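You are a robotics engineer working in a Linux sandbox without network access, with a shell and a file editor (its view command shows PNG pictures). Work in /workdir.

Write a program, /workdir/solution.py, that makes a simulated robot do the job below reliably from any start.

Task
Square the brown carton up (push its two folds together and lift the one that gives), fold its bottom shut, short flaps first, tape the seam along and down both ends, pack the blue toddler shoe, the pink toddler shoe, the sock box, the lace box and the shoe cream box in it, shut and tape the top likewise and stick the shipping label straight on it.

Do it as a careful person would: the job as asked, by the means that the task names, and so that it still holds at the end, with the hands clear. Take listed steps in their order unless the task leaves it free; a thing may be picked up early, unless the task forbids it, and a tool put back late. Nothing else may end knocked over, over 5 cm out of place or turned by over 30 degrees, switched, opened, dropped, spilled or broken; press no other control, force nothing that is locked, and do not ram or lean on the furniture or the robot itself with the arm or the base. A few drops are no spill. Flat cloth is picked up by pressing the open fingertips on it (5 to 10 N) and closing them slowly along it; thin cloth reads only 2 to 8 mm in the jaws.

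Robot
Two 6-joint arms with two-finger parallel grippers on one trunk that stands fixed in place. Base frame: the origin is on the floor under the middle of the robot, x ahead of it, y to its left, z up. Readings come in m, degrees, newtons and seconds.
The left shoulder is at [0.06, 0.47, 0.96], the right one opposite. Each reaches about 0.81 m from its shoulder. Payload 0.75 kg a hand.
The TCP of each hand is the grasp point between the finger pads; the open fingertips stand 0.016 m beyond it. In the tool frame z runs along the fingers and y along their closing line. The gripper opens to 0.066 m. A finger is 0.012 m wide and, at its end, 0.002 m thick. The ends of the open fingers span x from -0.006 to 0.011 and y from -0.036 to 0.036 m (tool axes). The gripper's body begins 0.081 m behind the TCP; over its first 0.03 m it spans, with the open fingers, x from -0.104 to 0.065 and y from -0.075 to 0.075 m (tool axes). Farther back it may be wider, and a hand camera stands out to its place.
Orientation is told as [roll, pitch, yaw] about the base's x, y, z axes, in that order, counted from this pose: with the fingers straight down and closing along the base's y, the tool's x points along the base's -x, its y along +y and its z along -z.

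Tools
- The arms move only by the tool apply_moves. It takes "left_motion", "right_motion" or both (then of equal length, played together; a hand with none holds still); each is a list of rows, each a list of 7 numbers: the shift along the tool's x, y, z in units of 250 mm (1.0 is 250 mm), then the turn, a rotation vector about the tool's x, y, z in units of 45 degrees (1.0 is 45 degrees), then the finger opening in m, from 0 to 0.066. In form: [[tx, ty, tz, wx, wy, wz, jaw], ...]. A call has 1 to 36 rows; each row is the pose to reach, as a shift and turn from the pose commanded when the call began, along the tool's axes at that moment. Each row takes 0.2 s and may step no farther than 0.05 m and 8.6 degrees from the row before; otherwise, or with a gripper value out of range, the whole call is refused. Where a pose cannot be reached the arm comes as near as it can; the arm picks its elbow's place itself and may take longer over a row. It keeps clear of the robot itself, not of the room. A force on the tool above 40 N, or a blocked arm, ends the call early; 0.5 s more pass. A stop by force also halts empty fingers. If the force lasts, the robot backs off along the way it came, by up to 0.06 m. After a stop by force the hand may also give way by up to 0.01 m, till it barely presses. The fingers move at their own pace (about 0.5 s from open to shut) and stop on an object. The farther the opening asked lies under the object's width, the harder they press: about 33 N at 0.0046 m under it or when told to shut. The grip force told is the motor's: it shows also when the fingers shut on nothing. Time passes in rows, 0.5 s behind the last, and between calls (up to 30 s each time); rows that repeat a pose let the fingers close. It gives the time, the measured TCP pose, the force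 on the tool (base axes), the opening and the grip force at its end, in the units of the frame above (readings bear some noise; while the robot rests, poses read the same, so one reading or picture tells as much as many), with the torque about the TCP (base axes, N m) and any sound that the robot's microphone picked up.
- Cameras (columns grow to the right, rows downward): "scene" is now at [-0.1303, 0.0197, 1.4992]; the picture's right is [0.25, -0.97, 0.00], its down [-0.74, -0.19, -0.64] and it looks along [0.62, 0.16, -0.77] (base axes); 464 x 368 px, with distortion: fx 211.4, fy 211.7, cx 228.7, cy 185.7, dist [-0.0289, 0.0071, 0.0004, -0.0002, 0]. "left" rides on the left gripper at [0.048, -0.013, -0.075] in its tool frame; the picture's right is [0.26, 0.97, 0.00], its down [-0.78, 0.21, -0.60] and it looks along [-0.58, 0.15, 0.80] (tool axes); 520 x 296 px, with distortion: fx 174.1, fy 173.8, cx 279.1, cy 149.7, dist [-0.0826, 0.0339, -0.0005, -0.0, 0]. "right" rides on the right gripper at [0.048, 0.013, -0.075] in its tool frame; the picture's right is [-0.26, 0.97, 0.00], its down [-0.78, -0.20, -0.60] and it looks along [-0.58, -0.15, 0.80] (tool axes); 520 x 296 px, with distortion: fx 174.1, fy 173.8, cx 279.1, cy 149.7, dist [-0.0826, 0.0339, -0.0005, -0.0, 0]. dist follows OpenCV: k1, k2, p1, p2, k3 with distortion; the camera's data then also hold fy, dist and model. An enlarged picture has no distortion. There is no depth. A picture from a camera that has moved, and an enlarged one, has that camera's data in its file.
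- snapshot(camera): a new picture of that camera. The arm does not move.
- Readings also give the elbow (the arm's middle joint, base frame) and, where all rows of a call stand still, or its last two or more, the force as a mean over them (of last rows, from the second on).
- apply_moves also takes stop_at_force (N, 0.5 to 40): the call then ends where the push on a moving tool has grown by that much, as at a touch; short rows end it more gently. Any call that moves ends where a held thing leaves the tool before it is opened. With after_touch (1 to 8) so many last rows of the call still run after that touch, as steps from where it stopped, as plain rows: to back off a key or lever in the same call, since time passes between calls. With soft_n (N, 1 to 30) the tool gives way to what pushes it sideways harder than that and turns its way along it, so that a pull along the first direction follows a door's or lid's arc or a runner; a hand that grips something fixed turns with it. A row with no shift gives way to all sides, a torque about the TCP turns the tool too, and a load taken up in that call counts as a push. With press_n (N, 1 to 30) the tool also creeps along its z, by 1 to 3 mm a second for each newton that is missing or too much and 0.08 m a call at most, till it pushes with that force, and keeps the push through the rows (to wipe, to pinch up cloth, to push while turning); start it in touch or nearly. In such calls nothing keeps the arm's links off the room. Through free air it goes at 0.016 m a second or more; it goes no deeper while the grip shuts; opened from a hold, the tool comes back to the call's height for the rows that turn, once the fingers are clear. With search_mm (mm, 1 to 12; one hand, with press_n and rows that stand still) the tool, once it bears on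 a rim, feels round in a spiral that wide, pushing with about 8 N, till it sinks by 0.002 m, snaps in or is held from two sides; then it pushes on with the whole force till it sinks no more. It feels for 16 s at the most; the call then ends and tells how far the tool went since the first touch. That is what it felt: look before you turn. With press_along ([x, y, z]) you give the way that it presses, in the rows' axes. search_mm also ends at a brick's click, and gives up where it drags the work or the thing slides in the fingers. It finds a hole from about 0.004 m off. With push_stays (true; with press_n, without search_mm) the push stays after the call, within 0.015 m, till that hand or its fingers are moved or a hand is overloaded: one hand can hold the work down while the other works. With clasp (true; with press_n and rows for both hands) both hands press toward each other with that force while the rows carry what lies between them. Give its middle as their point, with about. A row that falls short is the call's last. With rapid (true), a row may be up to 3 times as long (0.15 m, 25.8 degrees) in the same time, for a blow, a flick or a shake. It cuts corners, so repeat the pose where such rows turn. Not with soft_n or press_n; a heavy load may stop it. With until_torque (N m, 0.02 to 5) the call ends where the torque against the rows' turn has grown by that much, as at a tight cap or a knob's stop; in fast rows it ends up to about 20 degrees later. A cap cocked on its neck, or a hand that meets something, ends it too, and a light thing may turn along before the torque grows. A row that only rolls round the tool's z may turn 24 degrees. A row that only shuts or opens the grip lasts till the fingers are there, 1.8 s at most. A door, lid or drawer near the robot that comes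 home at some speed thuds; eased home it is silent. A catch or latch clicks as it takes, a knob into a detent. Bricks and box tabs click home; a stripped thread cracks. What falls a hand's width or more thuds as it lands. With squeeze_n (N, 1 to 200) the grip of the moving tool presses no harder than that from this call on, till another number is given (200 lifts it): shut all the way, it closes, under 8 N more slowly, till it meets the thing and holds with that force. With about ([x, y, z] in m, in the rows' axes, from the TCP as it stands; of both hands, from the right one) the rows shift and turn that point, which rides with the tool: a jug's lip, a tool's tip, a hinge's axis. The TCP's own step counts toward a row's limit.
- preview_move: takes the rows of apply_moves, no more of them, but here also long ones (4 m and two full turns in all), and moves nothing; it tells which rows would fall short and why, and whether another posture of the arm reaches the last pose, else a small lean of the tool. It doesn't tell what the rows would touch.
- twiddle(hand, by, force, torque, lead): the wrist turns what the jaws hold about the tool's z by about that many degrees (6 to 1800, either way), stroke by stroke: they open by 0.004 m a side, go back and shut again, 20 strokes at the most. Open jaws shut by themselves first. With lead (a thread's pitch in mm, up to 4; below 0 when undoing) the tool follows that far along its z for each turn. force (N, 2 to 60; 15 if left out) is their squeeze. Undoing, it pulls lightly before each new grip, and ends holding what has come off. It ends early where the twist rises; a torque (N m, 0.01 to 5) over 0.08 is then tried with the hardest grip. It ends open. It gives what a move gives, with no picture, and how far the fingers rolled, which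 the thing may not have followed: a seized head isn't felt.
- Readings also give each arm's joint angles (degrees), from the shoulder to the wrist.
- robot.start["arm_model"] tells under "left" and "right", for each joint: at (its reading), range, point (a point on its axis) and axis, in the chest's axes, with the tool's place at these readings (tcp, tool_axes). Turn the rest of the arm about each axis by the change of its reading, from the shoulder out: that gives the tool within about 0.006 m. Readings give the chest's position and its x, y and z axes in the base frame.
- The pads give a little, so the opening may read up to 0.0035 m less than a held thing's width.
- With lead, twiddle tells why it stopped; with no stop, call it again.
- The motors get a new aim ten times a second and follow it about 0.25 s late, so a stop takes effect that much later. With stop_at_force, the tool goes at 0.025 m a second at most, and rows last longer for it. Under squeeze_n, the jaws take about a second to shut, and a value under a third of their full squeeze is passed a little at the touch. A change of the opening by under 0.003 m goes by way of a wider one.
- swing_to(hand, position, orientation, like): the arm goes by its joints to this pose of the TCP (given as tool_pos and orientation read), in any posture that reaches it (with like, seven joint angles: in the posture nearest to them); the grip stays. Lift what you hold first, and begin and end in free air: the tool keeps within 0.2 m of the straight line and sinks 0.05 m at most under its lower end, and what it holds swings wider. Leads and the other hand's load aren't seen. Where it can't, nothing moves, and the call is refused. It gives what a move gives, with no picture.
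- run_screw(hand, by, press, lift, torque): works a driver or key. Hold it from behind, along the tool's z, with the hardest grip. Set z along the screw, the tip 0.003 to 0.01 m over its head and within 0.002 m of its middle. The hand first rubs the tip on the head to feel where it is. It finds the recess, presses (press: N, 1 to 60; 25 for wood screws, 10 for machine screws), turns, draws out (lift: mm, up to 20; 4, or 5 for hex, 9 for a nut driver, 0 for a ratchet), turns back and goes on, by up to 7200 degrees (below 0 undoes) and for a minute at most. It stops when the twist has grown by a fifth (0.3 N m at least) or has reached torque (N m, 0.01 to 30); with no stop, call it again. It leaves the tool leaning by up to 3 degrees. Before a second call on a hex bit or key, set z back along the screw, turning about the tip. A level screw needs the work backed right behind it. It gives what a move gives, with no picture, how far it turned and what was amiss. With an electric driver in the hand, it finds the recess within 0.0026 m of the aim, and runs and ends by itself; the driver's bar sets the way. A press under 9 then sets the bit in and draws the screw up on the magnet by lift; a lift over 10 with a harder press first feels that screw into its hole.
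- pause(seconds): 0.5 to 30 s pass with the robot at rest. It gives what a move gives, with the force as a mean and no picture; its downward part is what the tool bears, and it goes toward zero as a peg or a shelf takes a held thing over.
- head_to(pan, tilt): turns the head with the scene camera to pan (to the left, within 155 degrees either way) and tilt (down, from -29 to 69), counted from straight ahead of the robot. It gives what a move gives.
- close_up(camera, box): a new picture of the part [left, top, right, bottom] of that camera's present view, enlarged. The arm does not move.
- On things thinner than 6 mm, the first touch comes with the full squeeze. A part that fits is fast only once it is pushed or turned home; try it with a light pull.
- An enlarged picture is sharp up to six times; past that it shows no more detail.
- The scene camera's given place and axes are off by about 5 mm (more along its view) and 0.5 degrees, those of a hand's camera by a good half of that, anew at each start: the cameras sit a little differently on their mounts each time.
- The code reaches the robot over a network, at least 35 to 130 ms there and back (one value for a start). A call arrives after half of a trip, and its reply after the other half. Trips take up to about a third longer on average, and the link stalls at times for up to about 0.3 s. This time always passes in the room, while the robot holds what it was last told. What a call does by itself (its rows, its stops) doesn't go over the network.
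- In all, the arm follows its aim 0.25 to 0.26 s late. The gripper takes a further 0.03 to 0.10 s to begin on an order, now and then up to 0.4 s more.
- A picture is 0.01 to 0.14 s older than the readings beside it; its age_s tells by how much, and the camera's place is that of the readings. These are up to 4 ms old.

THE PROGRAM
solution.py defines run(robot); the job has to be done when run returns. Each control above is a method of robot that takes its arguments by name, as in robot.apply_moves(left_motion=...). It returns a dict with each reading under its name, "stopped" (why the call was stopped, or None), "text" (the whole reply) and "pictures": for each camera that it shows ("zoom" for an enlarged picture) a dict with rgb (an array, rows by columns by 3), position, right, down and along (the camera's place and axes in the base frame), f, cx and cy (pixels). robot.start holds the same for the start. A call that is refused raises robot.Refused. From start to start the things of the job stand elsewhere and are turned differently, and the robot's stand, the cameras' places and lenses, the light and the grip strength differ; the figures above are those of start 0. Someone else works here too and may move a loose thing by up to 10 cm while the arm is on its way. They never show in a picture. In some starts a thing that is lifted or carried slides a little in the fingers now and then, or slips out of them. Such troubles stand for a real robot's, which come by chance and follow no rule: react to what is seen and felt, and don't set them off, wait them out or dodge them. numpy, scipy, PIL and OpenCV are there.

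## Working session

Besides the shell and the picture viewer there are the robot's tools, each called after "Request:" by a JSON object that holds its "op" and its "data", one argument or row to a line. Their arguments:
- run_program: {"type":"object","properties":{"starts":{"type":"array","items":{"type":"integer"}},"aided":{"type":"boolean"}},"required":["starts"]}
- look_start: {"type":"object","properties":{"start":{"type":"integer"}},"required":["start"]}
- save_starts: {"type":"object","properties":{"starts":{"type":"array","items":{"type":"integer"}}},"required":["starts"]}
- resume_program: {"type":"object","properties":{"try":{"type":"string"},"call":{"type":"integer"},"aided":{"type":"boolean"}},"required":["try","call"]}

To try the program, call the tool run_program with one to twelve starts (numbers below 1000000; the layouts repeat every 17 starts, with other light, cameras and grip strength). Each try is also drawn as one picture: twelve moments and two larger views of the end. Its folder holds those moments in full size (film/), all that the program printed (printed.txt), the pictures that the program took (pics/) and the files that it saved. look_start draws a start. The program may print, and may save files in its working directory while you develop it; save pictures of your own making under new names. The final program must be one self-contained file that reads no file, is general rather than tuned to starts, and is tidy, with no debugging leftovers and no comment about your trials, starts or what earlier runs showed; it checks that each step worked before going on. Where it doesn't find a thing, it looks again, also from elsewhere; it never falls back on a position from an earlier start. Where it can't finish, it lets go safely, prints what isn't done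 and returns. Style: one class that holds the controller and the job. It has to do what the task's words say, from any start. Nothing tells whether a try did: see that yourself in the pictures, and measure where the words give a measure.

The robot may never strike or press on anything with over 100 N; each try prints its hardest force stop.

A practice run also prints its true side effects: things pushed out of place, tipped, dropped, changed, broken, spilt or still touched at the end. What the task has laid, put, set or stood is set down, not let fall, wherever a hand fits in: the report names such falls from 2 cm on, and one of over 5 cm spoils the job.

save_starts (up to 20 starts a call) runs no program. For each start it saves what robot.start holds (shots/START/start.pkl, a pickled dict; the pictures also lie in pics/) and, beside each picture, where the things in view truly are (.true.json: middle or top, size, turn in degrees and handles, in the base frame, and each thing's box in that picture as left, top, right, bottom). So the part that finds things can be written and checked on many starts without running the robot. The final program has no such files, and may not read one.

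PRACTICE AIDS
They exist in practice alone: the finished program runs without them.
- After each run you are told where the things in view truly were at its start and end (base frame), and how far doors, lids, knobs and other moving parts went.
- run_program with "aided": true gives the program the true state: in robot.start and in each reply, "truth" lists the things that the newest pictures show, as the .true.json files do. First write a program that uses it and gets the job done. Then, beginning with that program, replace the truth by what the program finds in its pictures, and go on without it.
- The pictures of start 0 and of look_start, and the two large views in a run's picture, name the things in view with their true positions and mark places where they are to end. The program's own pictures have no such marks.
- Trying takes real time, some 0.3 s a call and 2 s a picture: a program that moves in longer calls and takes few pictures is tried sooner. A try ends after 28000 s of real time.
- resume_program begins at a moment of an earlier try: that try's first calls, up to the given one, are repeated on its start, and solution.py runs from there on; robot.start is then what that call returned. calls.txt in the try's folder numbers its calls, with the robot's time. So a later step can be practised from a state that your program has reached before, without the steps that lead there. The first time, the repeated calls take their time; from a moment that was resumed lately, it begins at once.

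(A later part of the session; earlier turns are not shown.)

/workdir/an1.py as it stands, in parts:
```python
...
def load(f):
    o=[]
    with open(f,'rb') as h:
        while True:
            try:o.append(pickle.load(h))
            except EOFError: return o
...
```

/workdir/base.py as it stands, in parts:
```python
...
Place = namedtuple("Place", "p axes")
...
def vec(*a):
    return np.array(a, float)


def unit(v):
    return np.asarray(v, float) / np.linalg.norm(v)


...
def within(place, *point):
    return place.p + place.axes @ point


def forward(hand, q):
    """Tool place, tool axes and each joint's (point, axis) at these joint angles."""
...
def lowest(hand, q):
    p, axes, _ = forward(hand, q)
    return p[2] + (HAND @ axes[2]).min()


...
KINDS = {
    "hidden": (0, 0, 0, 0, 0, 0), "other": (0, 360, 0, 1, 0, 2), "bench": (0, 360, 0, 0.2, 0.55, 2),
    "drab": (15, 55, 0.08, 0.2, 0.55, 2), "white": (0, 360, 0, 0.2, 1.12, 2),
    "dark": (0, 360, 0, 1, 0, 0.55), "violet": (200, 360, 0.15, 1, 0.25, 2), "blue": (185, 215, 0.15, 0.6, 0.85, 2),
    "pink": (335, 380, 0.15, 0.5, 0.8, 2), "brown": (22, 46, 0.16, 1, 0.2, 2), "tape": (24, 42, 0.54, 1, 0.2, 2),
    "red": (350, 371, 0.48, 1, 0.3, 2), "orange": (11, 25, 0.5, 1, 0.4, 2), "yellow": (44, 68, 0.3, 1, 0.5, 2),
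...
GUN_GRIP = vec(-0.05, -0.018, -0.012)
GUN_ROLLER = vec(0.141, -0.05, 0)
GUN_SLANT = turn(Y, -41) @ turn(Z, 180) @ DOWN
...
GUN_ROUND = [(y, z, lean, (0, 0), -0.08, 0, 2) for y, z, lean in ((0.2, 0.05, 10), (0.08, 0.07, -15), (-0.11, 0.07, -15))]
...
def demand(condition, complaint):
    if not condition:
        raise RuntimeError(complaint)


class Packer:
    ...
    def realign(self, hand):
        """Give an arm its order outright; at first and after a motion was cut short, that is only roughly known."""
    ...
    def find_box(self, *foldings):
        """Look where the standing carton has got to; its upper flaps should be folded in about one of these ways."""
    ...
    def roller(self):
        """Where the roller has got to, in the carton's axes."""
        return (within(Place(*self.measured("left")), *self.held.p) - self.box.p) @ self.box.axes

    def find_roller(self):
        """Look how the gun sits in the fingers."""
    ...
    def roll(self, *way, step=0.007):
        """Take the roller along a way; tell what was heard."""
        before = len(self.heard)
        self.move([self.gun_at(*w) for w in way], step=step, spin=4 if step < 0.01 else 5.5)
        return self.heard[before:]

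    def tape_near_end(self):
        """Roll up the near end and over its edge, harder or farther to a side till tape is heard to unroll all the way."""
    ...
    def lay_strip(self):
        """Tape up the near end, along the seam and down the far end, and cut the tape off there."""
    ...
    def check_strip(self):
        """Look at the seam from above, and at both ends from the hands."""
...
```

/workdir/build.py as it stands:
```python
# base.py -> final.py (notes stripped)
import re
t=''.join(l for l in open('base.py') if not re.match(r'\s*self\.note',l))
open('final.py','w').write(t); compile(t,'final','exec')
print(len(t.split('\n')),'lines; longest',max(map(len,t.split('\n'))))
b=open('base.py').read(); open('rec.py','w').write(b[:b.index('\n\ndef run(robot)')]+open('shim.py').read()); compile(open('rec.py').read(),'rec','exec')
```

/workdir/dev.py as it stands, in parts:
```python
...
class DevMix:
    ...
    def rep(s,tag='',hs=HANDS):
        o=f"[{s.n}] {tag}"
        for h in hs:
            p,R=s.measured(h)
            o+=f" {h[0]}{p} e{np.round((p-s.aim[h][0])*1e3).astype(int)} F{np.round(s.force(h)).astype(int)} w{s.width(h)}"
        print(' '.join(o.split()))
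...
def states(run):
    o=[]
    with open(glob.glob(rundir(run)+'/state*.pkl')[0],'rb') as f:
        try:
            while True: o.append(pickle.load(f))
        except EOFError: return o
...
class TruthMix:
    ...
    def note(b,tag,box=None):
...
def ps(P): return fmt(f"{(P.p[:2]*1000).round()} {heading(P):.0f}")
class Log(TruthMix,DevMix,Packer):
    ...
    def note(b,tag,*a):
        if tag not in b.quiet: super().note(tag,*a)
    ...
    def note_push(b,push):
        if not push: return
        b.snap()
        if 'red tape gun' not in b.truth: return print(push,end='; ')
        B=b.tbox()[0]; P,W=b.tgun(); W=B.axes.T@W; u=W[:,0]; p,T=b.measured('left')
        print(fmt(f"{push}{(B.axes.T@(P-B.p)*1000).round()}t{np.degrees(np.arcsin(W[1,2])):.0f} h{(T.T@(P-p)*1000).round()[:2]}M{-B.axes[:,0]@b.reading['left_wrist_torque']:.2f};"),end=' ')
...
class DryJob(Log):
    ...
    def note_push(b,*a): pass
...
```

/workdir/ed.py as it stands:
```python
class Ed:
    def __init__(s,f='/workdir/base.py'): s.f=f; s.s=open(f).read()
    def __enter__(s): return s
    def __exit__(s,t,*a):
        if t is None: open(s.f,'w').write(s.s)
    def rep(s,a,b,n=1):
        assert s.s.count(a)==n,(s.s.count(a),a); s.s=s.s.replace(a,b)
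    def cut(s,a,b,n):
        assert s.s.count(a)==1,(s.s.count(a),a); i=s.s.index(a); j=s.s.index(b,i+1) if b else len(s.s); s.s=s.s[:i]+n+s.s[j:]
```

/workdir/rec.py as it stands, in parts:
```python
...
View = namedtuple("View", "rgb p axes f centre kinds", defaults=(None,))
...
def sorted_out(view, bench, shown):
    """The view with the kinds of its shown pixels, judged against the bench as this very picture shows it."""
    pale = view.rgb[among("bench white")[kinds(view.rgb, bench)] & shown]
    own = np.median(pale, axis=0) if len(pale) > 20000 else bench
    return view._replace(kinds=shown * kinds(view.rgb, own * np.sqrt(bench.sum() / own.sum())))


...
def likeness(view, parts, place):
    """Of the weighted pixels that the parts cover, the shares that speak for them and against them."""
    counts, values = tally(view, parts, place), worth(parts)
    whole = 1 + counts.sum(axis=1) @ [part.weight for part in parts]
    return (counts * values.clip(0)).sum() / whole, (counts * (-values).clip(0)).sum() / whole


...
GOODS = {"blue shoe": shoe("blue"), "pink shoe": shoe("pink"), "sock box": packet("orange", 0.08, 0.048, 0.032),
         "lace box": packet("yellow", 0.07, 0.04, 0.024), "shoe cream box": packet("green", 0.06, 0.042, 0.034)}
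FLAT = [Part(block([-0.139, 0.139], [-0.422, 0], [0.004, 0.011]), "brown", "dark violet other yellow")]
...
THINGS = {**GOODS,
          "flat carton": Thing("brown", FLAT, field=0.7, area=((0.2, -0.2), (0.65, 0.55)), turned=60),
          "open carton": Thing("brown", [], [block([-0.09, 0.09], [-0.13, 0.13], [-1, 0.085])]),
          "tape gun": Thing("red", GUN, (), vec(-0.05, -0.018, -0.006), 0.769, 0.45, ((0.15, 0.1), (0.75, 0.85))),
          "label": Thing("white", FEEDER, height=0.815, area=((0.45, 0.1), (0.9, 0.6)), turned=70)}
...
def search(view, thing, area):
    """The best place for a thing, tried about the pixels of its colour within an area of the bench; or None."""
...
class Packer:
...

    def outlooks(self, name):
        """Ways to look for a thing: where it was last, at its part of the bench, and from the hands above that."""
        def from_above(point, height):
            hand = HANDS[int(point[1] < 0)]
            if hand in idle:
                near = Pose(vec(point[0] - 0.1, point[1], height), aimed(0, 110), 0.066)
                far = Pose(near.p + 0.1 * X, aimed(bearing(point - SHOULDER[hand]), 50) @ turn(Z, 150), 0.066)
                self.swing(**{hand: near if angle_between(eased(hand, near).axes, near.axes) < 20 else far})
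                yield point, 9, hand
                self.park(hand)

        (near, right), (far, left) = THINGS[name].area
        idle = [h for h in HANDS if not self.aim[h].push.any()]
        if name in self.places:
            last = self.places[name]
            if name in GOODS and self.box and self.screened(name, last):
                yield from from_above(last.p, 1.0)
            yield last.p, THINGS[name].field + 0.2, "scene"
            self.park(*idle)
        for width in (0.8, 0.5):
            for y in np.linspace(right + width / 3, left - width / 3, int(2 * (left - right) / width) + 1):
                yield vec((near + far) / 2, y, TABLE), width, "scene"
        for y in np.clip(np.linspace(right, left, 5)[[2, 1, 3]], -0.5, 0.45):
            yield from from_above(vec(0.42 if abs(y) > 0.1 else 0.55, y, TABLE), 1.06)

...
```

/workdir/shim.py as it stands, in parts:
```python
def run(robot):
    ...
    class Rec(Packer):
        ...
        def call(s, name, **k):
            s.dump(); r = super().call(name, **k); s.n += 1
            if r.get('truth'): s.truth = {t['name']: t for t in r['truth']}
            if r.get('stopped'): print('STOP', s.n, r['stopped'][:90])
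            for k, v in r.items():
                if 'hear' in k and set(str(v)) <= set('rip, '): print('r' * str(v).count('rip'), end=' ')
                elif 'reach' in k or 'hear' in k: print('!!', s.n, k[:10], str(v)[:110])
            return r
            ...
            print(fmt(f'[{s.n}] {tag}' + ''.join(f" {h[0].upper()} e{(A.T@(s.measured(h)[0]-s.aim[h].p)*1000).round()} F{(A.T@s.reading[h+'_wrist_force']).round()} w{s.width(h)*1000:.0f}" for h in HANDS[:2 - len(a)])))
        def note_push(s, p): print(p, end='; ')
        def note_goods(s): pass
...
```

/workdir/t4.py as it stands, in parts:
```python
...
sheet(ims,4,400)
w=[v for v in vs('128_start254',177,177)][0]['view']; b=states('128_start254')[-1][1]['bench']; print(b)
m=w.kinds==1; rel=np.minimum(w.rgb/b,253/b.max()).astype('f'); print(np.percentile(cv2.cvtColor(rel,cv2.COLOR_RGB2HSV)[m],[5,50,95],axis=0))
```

```bash
cd /workdir && for r in 127_start215 127_start217 127_start218 128_start242 128_start252; do echo $r; grep -E "seek|^== (5|14) |Could not|strip|end L|snap" runs/$r/log.txt | sed 's/ R e.*//' | cut -c1-110; done
```

```text
127_start215
== 5 @330
0; 0; r 7.5; r 7.5; r 7.5; r 7.5; r r [407] end L e[-2 -5 -6] F[3 -4 2] w22
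r r r r r [414] seek -0.002 L e[0 1 -14] F[-2 -2 -5] w22
[416] seek 0.010 L e[0 0 -14] F[-3 -1 -5] w22
r [418] end L e[-0 0 -15] F[-4 -1 -5] w22
r r [424] end L e[5 -7 2] F[-3 0 -2] w22
!! 426 heard snap
[447] strip [array([30., 31., 32., 32., 32., 33., 33., 34., 34., 35., 35., 35]), array([21., 20., 20]), array(
Could not turn it upright: the right hand falls short in row 29 (row 29: the arm can't take that pose from thi
Could not pack the blue shoe: the blue shoe has swivelled in the fingers
Could not pack the blue shoe: the blue shoe has swivelled in the fingers
== 14 @716
0; 0; r 7.5; r 7.5; r 7.5; 7.5; r r [793] seek -0.002 L e[-4 -4 -7] F[2 -6 0] w22
[795] seek 0.010 L e[-3 -3 -9] F[2 -6 2] w22
r [797] end L e[-3 -3 -8] F[2 -3 1] w22
r r r r r r [804] end L e[-3 -0 -5] F[1 -1 -2] w22
r !! 810 heard rip, snap, rip
[810] end L e[3 -3 -1] F[-2 2 -0] w22
r !! 812 heard snap
[833] strip [array([31., 31., 31., 32., 31., 32., 33., 34., 33., 33., 34., 35]), array([25., 27., 29]), array(
127_start217
== 5 @388
0; 0; 7.5; r 7.5; r 7.5; r 7.5; r r [465] seek -0.002 L e[-2 -3 -4] F[2 -6 4] w22
r r [467] end L e[-3 -5 -1] F[3 -6 6] w22
[470] seek 0.010 L e[-14 -52 -6] F[14 -21 -0] w23
[472] seek 0.022 L e[-7 -38 -9] F[15 -16 -2] w23
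[474] seek -0.002 L e[-8 -39 -13] F[16 -19 -4] w24
[476] FAIL ['seal:1616', 'lay_strip:1589', 'press_on:1578']
Could not shut and tape its bottom: the tape has left the seam
!! 478 heard snap
Could not shut and tape its bottom: the tape gun is nowhere to be seen
Could not shut and tape its bottom: the tape gun is nowhere to be seen
Could not shut and tape its bottom: the tape gun is nowhere to be seen
Could not shut and tape its bottom: the tape gun is nowhere to be seen
Could not shut and tape its bottom: the tape gun is nowhere to be seen
127_start218
Could not square the carton up: the carton has been moved
== 5 @388
0; 0; 7.5; r 7.5; r 7.5; r 7.5; r r r [450] end L e[-2 -3 -2] F[2 -5 4] w22
r r r rr r [457] end L e[1 4 -5] F[-0 1 -2] w22
r r [463] end L e[2 -3 1] F[-3 1 -2] w22
!! 465 heard snap
[486] strip [array([31., 32., 33., 33., 33., 33., 34., 34., 35., 35., 36., 36]), array([25., 25., 23]), array(
Could not pack the shoe cream box: the shoe cream box is not in the fingers
== 14 @670
[718] FAIL ['seal:1616', 'lay_strip:1584', 'roll:1534', 'move:630']
Could not shut and tape its top: stopped in row 23 (left hand): the held thing left the tool; the commanded po
0; 0; !! 789 heard rip, snap, rip
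7.5; !! 790 heard snap, rip
7.5; r 7.5; r 7.5; rr r r [795] end L e[-3 -6 -6] F[4 -8 1] w22
[798] seek -0.002 L e[-1 -2 2] F[2 -4 4] w23
[800] seek 0.010 L e[-2 -2 2] F[1 -4 5] w23
r r r r r [806] end L e[-6 1 -16] F[-1 -1 -3] w22
r [812] seek 0.005 L e[2 -7 -1] F[-2 2 -1] w22
[814] seek 0.017 L e[2 -7 -1] F[-2 3 -0] w23
!! 816 heard snap, rip
[816] end L e[2 -7 -1] F[-2 2 -0] w23
!! 818 heard snap
[839] strip [array([30., 31., 31., 32., 32., 33., 33., 34., 33., 35., 35., 36]), array([22., 21., 20]), array(
128_start242
== 5 @329
0; 0; 7.5; r 7.5; r 7.5; r 7.5; r r r [406] end L e[-1 -7 -2] F[4 -5 3] w22
r r r [411] seek -0.002 L e[-1 -5 3] F[3 -2 5] w22
[413] seek 0.010 L e[-1 -4 3] F[3 -2 6] w22
rr r r [417] end L e[3 -3 3] F[-2 -2 4] w22
r r [423] end L e[3 -3 0] F[-2 1 -2] w22
!! 425 heard snap
[446] strip [array([31., 32., 32., 32., 33., 34., 34., 34., 34., 35., 35., 35]), array([22., 25., 26]), array(
== 14 @617
0; 0; r 7.5; !! 674 heard snap, rip
7.5; r 7.5; r 7.5; r r [679] end L e[-5 -6 -5] F[3 -9 4] w22
r r r r [685] seek -0.002 L e[-2 -2 2] F[3 -1 3] w22
r [687] seek 0.010 L e[-2 -4 1] F[2 -3 5] w22
rr r [690] end L e[-3 4 -7] F[-0 1 -1] w22
r !! 696 heard rip, snap, rip
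[696] end L e[0 -0 2] F[-3 6 -0] w22
r !! 698 heard snap
[719] strip [array([31., 32., 32., 33., 33., 34., 34., 34., 34., 35., 35., 35]), array([27., 27., 28]), array(
128_start252
Could not square the carton up: the carton has been moved
== 5 @333
0; 0; r 7.5; 7.5; r 7.5; r 7.5; r r r [395] end L e[-1 -3 -5] F[4 -5 2] w22
r r r [401] seek -0.002 L e[1 -4 2] F[-3 -2 3] w22
[403] seek 0.010 L e[1 -5 3] F[-3 -2 4] w22
[405] seek -0.014 L e[0 -4 3] F[-2 -3 3] w22
[407] FAIL ['seal:1627', 'lay_strip:1600', 'press_on:1588']
Could not shut and tape its bottom: the tape has left the seam
!! 413 heard snap
0; 0; 7.5; r 7.5; r 7.5; r 7.5; r r r [465] end L e[-1 -5 -3] F[3 -6 3] w22
r r r r [472] seek -0.002 L e[1 2 -10] F[-2 -1 -3] w22
[474] seek 0.010 L e[1 3 -11] F[-2 -0 -4] w22
r [476] end L e[2 1 -9] F[0 -1 -2] w22
r r [482] end L e[3 -5 0] F[-2 0 -2] w22
!! 484 heard snap
[505] strip [array([29., 30., 31., 32., 32., 33., 33., 35., 35., 35., 36., 36]), array([24., 22., 21]), array(
Could not pack the blue shoe: the blue shoe has swivelled in the fingers
Could not pack the blue shoe: the blue shoe has swivelled in the fingers
== 14 @749
0; 0; r 7.5; !! 821 heard snap, rip
7.5; r 7.5; r 7.5; rr r r [826] end L e[-2 -6 -5] F[3 -10 4] w22
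r r [831] seek -0.002 L e[-2 -1 2] F[1 -3 5] w22
[833] seek 0.010 L e[-0 -0 2] F[3 -3 6] w22
r r r [837] end L e[-2 27 -15] F[0 -0 -3] w22
r [843] seek 0.005 L e[3 -4 -0] F[-3 1 -0] w22
[845] seek 0.017 L e[2 -4 -1] F[-2 3 -1] w22
!! 847 heard rip, snap, rip
[847] end L e[2 -4 0] F[-2 3 -1] w22
!! 849 heard snap
[872] strip [array([30., 29., 30., 31., 31., 32., 32., 33., 34., 35., 34., 35]), array([19., 19., 19]), array(
```

```bash
cd /workdir && export OMP_NUM_THREADS=1 && cp base.py base_r128.py && cat > e40.py <<'E'
from ed import Ed
with Ed() as e:
    e.rep('''"white": (0, 360, 0, 0.2, 1.12, 2),
''','''"white": (0, 360, 0, 0.2, 1.12, 2), "lemon": (52, 70, 0.14, 0.3, 0.9, 2),
''')
    e.rep('''    """Which kinds are named; drab can be a stain on the bench as well as board in a cold light."""
    return np.array([kind in names.replace("bench", "bench drab") for kind in KINDS])''',
'''    """Which kinds are named; drab can be a stain on the bench as well as board in a cold light, lemon is yellow in a glare."""
    return np.array([kind in names.replace("bench", "bench drab").replace("yellow", "yellow lemon") for kind in KINDS])''')
    e.rep('''        if name.endswith("shoe"):
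            gripped,''','''        if name.endswith("shoe") and self.tries < 3:
            gripped,''')
    e.rep('''demand(abs(x[3]) < 25, f"the {name} has swivelled''','''demand(not 32 < x[3] < 120, f"the {name} has swivelled''')
    e.rep("self.gaping = self.carrying = self.strip_laid = False","self.gaping = self.carrying = self.seam_taped = self.strip_laid = False")
    e.rep("self.find_box(0, (50, 0, 50, 0), (80, 35, 80, 35), 90)","self.find_box(90, (80, 35, 80, 35), *[] if self.seam_taped else [(50, 0, 50, 0), 0])")
    e.cut("    def tape_near_end(self):","    def lay_strip(self):",'''    def tape_near_end(self):
        """Roll up the near end and over its edge, harder or farther to a side till tape is heard to unroll all the way."""
        def up_to(z, out=0):
            cant = push - 3.5 + 200 * max(0, x)
            return self.roll((-0.141 - out, z, -9, (0 if out else push, 0), x, -7, cant), step=0.025 if out else 0.007)

        def moment():
            return -self.box.axes[:, 0] @ self.reading["left_wrist_torque"]

        push, x = 7.5, -0.004
        for aside in (0.009, -0.016) if self.tries % 2 else (-0.016, 0.009):
            self.roll(GUN_ROUND[0], (0.165, 0.035, 28), step=0.025)
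            if "left" in self.astray:
                self.realign("left")
            self.find_roller()
            self.roll(*GUN_ROUND, step=0.025)
            low = up_to(0.04, 0.024)
            for _ in range(3):
                low += up_to(-0.051, 0.013) + up_to(-0.048)
                while moment() < 0.97 and push < 11:
                    push += 1
                    low += up_to(-0.048)
                sag = np.clip(-0.053 - self.roller()[2], 0, 0.008)
                low += up_to(sag - 0.03)
                high = up_to(sag - 0.011) + up_to(sag + 0.007)
                self.note_push(push)
                if "rip" in low and "rip" in high and "snap" not in high:
                    edge = ((-0.138, 0.04, 0), (-0.112, 0.036, 0), (-0.112, 0.024, 0), (-0.112, 0.016, 8.5), (-0.112, 0.036, 0))
                    if "snap" not in self.roll(*[(y, z, -15, (0, -force), x) for y, z, force in edge]):
                        self.heard = ""
                        return x - 0.001
                    break
                up_to(self.roller()[2], 0.015)
                push = min(push + 1, 11.5)
            x = x if "rip" in low else aside
            up_to(0.04, 0.024)
            self.roll(*GUN_ROUND[::-1], step=0.025)
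            self.find_box(90)
        raise RuntimeError("the tape does not stick")

    def press_on(self, way, push, x):
        """Roll through (y, z, lean), again a little to either side where no tape unrolls; tell where the seam was found."""
        def land(point):
            heard = self.roll((*point + 2 * back, (0, 0), x), (*point + back, (0, 0), x), (*point, push, x))
            given = point[0] - self.roller()[1]
            if push[0] and given > 0.006:
                self.box = Place(within(self.box, 0, 0.002 - min(given, 0.015), 0), self.box.axes)
                heard += self.roll((*point, push, x))
            return heard

        back = np.r_[-0.008 * unit(push), 0]
        land(way[0])
        for last, point in zip(way, way[1:]):
            demand("snap" not in self.heard, "the tape has parted")
            heard = self.roll((*point, push, x))
            for aside in (-0.01, 0.021, -0.031):
                if "rip" not in heard:
                    self.note(f"seek {x:.3f}", self.box)
                    self.roll((*point + 2 * back, (0, 0), x), (*last + 2 * back, (0, 0), x))
                    x += aside
                    heard = land(last) + self.roll((*point, 1.15 * vec(*push), x))
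            demand("rip" in heard, "the tape has left the seam")
        self.note("end", self.box)
        return x

''')
    e.rep('''        self.roll((0.128, 0.028, 22, (0, 0), x), (0.163, 0.025, 25))
''','''        self.seam_taped = True
        self.roll((0.128, 0.028, 22, (0, 0), x), (0.163, 0.025, 25))
''')
    e.rep("(-5.5, 0), 0.005)","(-5.5, 0), 0.002)")
    e.rep('''        self.strip_laid = False
        self.check_strip()
''','''        self.strip_laid = False
        self.check_strip()
        self.seam_taped = False
''')
E
python e40.py; cat > t33.py <<'E'
from dev import *
for run,rng in (('128_start240',range(746,754)),('128_start240',range(868,877)),('128_start238',range(515,524))):
  for n,s,r in states(run):
    if n in rng:
        q=np.delete(r['left_joint angles'],2)+s['offset']['left']; p,A=forward('left',q)[:2]
        h=s['held'] and Place(*s['held'])
        print(run[-3:],n,(p*1000).round(),round(lowest('left',q),3),h and ((h.axes.T@h.p-(GUN_ROLLER-GUN_GRIP))*1000).round(),h and Rot.from_matrix(GUN_SLANT@h.axes).as_rotvec(degrees=True).round(),r['left_wrist_force'],r.get('stopped') and r['stopped'][:20],r.get('heard',''))
E
python t33.py
```

```text
240 746 [ 286. -104. 1124.] 1.101 [ 6. -0.  4.] [-0.  4. -0.] [-1.8, 10.4, -7.5] None 
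240 747 [ 383.  295. 1095.] 1.069 [ 6. -0.  4.] [-0.  4. -0.] [3.2, -2.6, -3.7] None 
240 748 [ 382.  294. 1095.] 1.069 [ 6. -0.  4.] [-0.  4. -0.] [1.9, -2.5, -4.1] None 
240 749 [ 382.  294. 1095.] 1.069 [6. 0. 4.] [ 0.  5. -0.] [1.9, -2.5, -4.1] None 
240 750 [421. 457. 967.] 0.946 [ 6. -0.  4.] [0. 0. 0.] [-5.7, 0.6, -5.2] None 
240 751 [466. 465. 756.] 0.738 [ 6. -0.  4.] [0. 0. 0.] [-2.5, -0.4, 2.5] stopped in row 29 (l 
240 752 [467. 465. 757.] 0.739 [ 6. -0.  4.] [0. 0. 0.] [-1.1, 0.6, 1.7] None 
240 753 [466. 465. 756.] 0.738 [ 6. -0.  4.] [0. 0. 0.] [-0.5, -0.4, 2.3] None 
240 868 [ 390.  303. 1132.] 1.106 [14.  0.  6.] [-0.  2. -0.] [-1.2, 0.8, -6.0] None 
240 869 [ 390.  303. 1104.] 1.078 [14.  0.  6.] [-0.  2. -0.] [2.1, -0.8, -2.0] None 
240 870 [ 389.  302. 1104.] 1.078 [14.  0.  6.] [-0.  2. -0.] [1.3, -1.5, -2.9] None 
240 871 [ 389.  302. 1104.] 1.078 [15.  0.  9.] [-0.  1. -0.] [1.3, -1.5, -2.9] None 
240 872 [427. 466. 981.] 0.961 [15.  0.  9.] [0. 0. 0.] [-5.5, 0.4, -5.1] None 
240 873 [487. 469. 755.] 0.737 None None [-15.8, -0.3, 29.5] None 
240 874 [494. 453. 757.] 0.739 None None [-1.4, -4.0, 18.5] None 
240 875 [470. 480. 987.] 0.97 None None [0.6, -0.7, -7.1] None 
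240 876 [472. 481. 996.] 0.979 None None [0.1, 0.9, -2.2] None thud
238 515 [ 489.  284. 1188.] 1.158 [-1. -0. -2.] [ 0.  2. -0.] [0.0, 0.4, -6.7] None 
238 516 [ 488.  283. 1188.] 1.158 [-1. -0. -2.] [ 0.  2. -0.] [0.4, -0.4, -6.9] None 
238 517 [ 488.  283. 1191.] 1.16 [-1. -0. -2.] [ 0.  2. -0.] [-1.0, 0.3, -7.1] None 
238 518 [ 439.  290. 1181.] 1.156 [-1. -0. -2.] [ 0.  2. -0.] [4.6, -0.5, -2.0] None 
238 519 [ 439.  291. 1180.] 1.155 [-1. -0. -2.] [ 0.  2. -0.] [4.2, -0.4, -1.6] None 
238 520 [ 439.  291. 1180.] 1.155 [-1. -0. -1.] [-0.  2. -0.] [4.2, -0.4, -1.6] None 
238 521 [448. 611. 982.] 0.963 [-1. -0. -1.] [0. 0. 0.] [-5.9, -2.4, -6.0] None 
238 522 [477. 649. 758.] 0.742 None None [-0.4, 1.0, 0.2] None 
238 523 [477. 649. 758.] 0.742 None None [0.0, 0.4, 0.8] None 
```

```bash
cd /workdir && export OMP_NUM_THREADS=1 && cat > e41.py <<'E'
from ed import Ed
with Ed() as e:
    e.rep("self.held = Place(GUN_SLANT.T @ self.held.axes.T @ self.held.p, GUN_SLANT.T)","self.held = Place(GUN_SLANT.T @ np.minimum(self.held.p @ self.held.axes, GUN_ROLLER - GUN_GRIP + X + Y), GUN_SLANT.T)")
E
python e41.py; grep -n "class Dry" -A32 dev.py | cut -c1-260 | head -70; for d in runs/12[0-8]_*; do echo $(basename $d) $(stat -c %y $d/calls.txt | cut -c12-19) $(tail -1 $d/calls.txt | cut -c1-40); done | awk '{print}' | awk -F_ '{if($1!=p)print; p=$1}'
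```

```text
64:class Dry:
65-    dry=1
66-    class Refused(Exception): pass
67-    def __init__(s,start=14,reading=None):
68-        s.start=pickle.load(open(f'/workdir/shots/{start}/start.pkl','rb')); s.start.update(reading or {}); s.start={k:v for k,v in s.start.items() if k!='heard' and 'reach' not in k}; s.start['stopped']=None; s.r=dict(s.start)
69-    ymax=0
70-    def put(s,h,p,R,q):
71-        if h=='left': s.ymax=max(s.ymax,0.5+0.3*np.sin(np.radians(-q[1]))*np.sin(np.radians(q[0])),(p+HAND@R.T)[:,1].max(),forward(h,q)[2][4][0][1]+0.04)
72-        s.r=dict(s.r); s.r[h+'_tool_pos']=list(p); s.r[h+'_orientation']=Rot.from_matrix(R@DOWN).as_euler('xyz',degrees=True); s.r[h+'_joint angles']=np.insert(q,2,0)
73-    def swing_to(s,hand,position,orientation,like):
74-        p,R=vec(*position),Rot.from_euler('xyz',orientation,degrees=True).as_matrix()@DOWN; s.put(hand,p,R,nearest(hand,p,R,np.delete(like,2))); return s.r
75-    def apply_moves(s,**k):
76-        for h in HANDS:
77-            if h+'_motion' in k:
78-                p0=np.array(s.r[h+'_tool_pos']); R0=Rot.from_euler('xyz',s.r[h+'_orientation'],degrees=True).as_matrix()@DOWN; q=np.delete(s.r[h+'_joint angles'],2)
79-                for w in np.array(k[h+'_motion']):
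80-                    p=p0+R0@w[:3]*0.25; R=R0@Rot.from_rotvec(w[3:6]*45,degrees=True).as_matrix(); q=nearest(h,p,R,q)
81-                s.put(h,p,R,q); s.r[h+'_gripper_width']=w[6]
82-                if os.environ.get('Q'): print('  q',h[0],q.astype(int))
83-        return s.r
84-    def pause(s,**k): return s.r
85-    def head_to(s,**k): return dict(s.r,pictures=s.start['pictures'])
86-    def snapshot(s,camera): return {'pictures':s.start['pictures']}
87-    def close_up(s,camera,box): return {'pictures':{'zoom':s.start['pictures'][camera]}}
88-def true_carton(T):
89-    """middle, axes (length toward the left wall, front->back, bottom->top), rack angle"""
90-    g=lambda n:T.get('brown carton '+n)
91-    W={w:g(w+' wall') for w in ('left','right','back') if g(w+' wall')}
92-    phi=[180-t['now'] if w=='back' else t['now'] for w,t in W.items()]
93-    phi=phi[0] if phi else 90.
94-    c,s=cs(phi); d=vec(-c,s,0); n=vec(s,c,0)
95-    A=[];B=[]
96-    loc={'left':0.125*X,'right':-0.125*X,'back':0.085*d,'front':-0.085*d}; out={'left':n,'right':-n,'back':Y,'front':-Y}
--
289:class DryJob(Log):
290-    def calibrate(b): b.park(*HANDS)
291-    def look(b,*a): return None
292-    def approach(b,h,name,go): go(b.places[name]); return b.places[name]
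293-    def width(b,h): return 0.022
294-    def measured(b,h): return b.aim[h][:2] if hasattr(b,'aim') and b.aim[h].push.any() else super().measured(h)
295-    def tip_of(b,h): return b.aim[h].p+0.016*b.aim[h].axes[:,2]
296-    def note(b,*a):
297-        if os.environ.get('Q'): super().note(*a)
298-    def find(b,name):
299-        if name not in b.places: b.places[name]=tplace(b.T,name)
300-        return b.places[name]
301-    def find_tube(b): b.k=getattr(b,'k',-1)+1; return b.places['flat carton'],-6
302-    def find_box(b,*f): b.flaps=np.zeros(4); return b.box
303-    def find_roller(b): b.held=Place(vec(.141,.032,.131),turn(Y,-5)@GUN_SLANT.T)
304-    def note_goods(b): pass
305-    def check_hold(b): pass
306-    def note_label(b,*a): pass
307-    def note_push(b,*a): pass
308-    def roll(b,*a,**k): super().roll(*a,**k); b.heard+='snap'*int(a[0][0]==0.17); return 'rip'
309-    def plan_room(b,*a):
310-        b.look=lambda *a:b.room; P=super().plan_room(*a); del b.look; return P
311-def job(robot,first=0,last=99,AT=None,extra=None,retry=False,before=None):
312-    import contextlib,traceback
313-    b=Log(robot); err=None
314-    if AT: b.restore(*AT)
315-    if before: before(b)
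316-    for h in HANDS: robot.start['pictures'].setdefault(h,dict(rgb=np.zeros((296,520,3))))
317-    with open('log.txt','w',buffering=1) as o, contextlib.redirect_stdout(o):
318-        try:
319-            for i,(w,f,*a) in list(enumerate(b.steps()))[first:last+1]:
320-                print(f'== {i} @{b.n}')
321-                if not retry: f(*a)
120_start106 00:00:00 365 691.2 s apply_moves
121_start109 00:00:00 432 824.5 s apply_moves
122_start102 00:00:00 815 1460.9 s pause
123_start102 00:00:00 1335 2351.9 s close_up
124_start103 00:00:00 916 1715.9 s close_up
125_start103 00:00:00 56 84.4 s snapshot
126_start109 00:00:00 80 163.9 s snapshot
127_start204 00:00:00 457 1182.7 s pause
128_start238 00:00:00 898 1786.8 s close_up
stat: cannot statx 'runs/124_start104/calls.txt': No such file or directory
tail: cannot open 'runs/124_start104/calls.txt' for reading: No such file or directory
```

```bash
cd /workdir && export OMP_NUM_THREADS=1 && cat > e42.py <<'E'
from ed import Ed
with Ed() as e:
    e.rep("        self.held = Place(GUN_SLANT.T @ np.minimum(self.held.p @ self.held.axes, GUN_ROLLER - GUN_GRIP + X + Y), GUN_SLANT.T)",
"""        x, y, z = self.held.p @ self.held.axes
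        self.held = Place(GUN_SLANT.T @ (x, y, min(z, GUN_ROLLER[2] - GUN_GRIP[2])), GUN_SLANT.T)""")
E
python e42.py; sed -i "s/s.dump(); r = super().call(name, \*\*k); s.n += 1/s.dump(); assert s.reading['time_s'] < 2120, 'LATE'; r = super().call(name, **k); s.n += 1/; s/def note_push(s, p): print(p, end='; ')/def note_push(s, p): print(f'[{s.n}] push', p)/" shim.py; python build.py; cp rec.py solution.py; (timeout 100 python dryall.py 2 7 12 16 &) ; cat > t34.py <<'E'
from dev import *
import pickle
def views(run):
    f=open(f'runs/{run}/views.pkl','rb')
    while True:
        try: yield pickle.load(f)
        except EOFError: return
for run in ('128_start254','128_start238','128_start251'):
    S=list(states(run)); bench=S[-1][1]['bench']
    V=[v for v in views(run) if v['who'] in('find','<lambda>','outlooks','from_above')]
    tot=[]
    for d in V[:6]+V[-6:]:
        v=View(*d['view']); w=sorted_out(v,bench,v.kinds>0)
        tot.append(int((w.kinds==list(KINDS).index('lemon')).sum()))
    print(run,tot)
    if '254' in run:
        for d in V[-8:]:
            v=View(*d['view']); w=sorted_out(v,bench,v.kinds>0)
            try:
                P=search(w,THINGS['lace box'],THINGS['lace box'].area); print(d['n'],P and ps(P),P and np.round(likeness(w,THINGS['lace box'].parts,P),2))
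            except Exception as e: print(d['n'],repr(e)[:80])
E
timeout 80 python t34.py; sleep 5
```

```text
1773 lines; longest 145
128_start254 [0, 0, 226, 309, 481, 81, 38, 646, 222, 2204, 125, 836]
626 [291 -107] 1 [0.53 0.04]
627 [291 -107] 1 [0.48 0.06]
631 [382 226] -51 [0. 0.]
633 [296 -115] 177 [0.17 0.08]
639 [318 -124] 177 [0.27 0.14]
641 [319 -124] -4 [0.46 0.09]
647 [301 -90] -179 [0.41 0.11]
649 [301 -88] 2 [0.21 0.14]
128_start238 [57, 0, 15, 156, 0, 39, 0, 0, 0, 0, 0, 0]
128_start251 [0, 0, 112, 93, 118, 563, 0, 0, 0, 0, 0, 0]
```

```bash
cd /workdir && export OMP_NUM_THREADS=1 && timeout 100 python dryall.py 2 7 12 16; python -c "import ast;ast.parse(open('solution.py').read())"; cmp rec.py solution.py
```

```text
dry done
```

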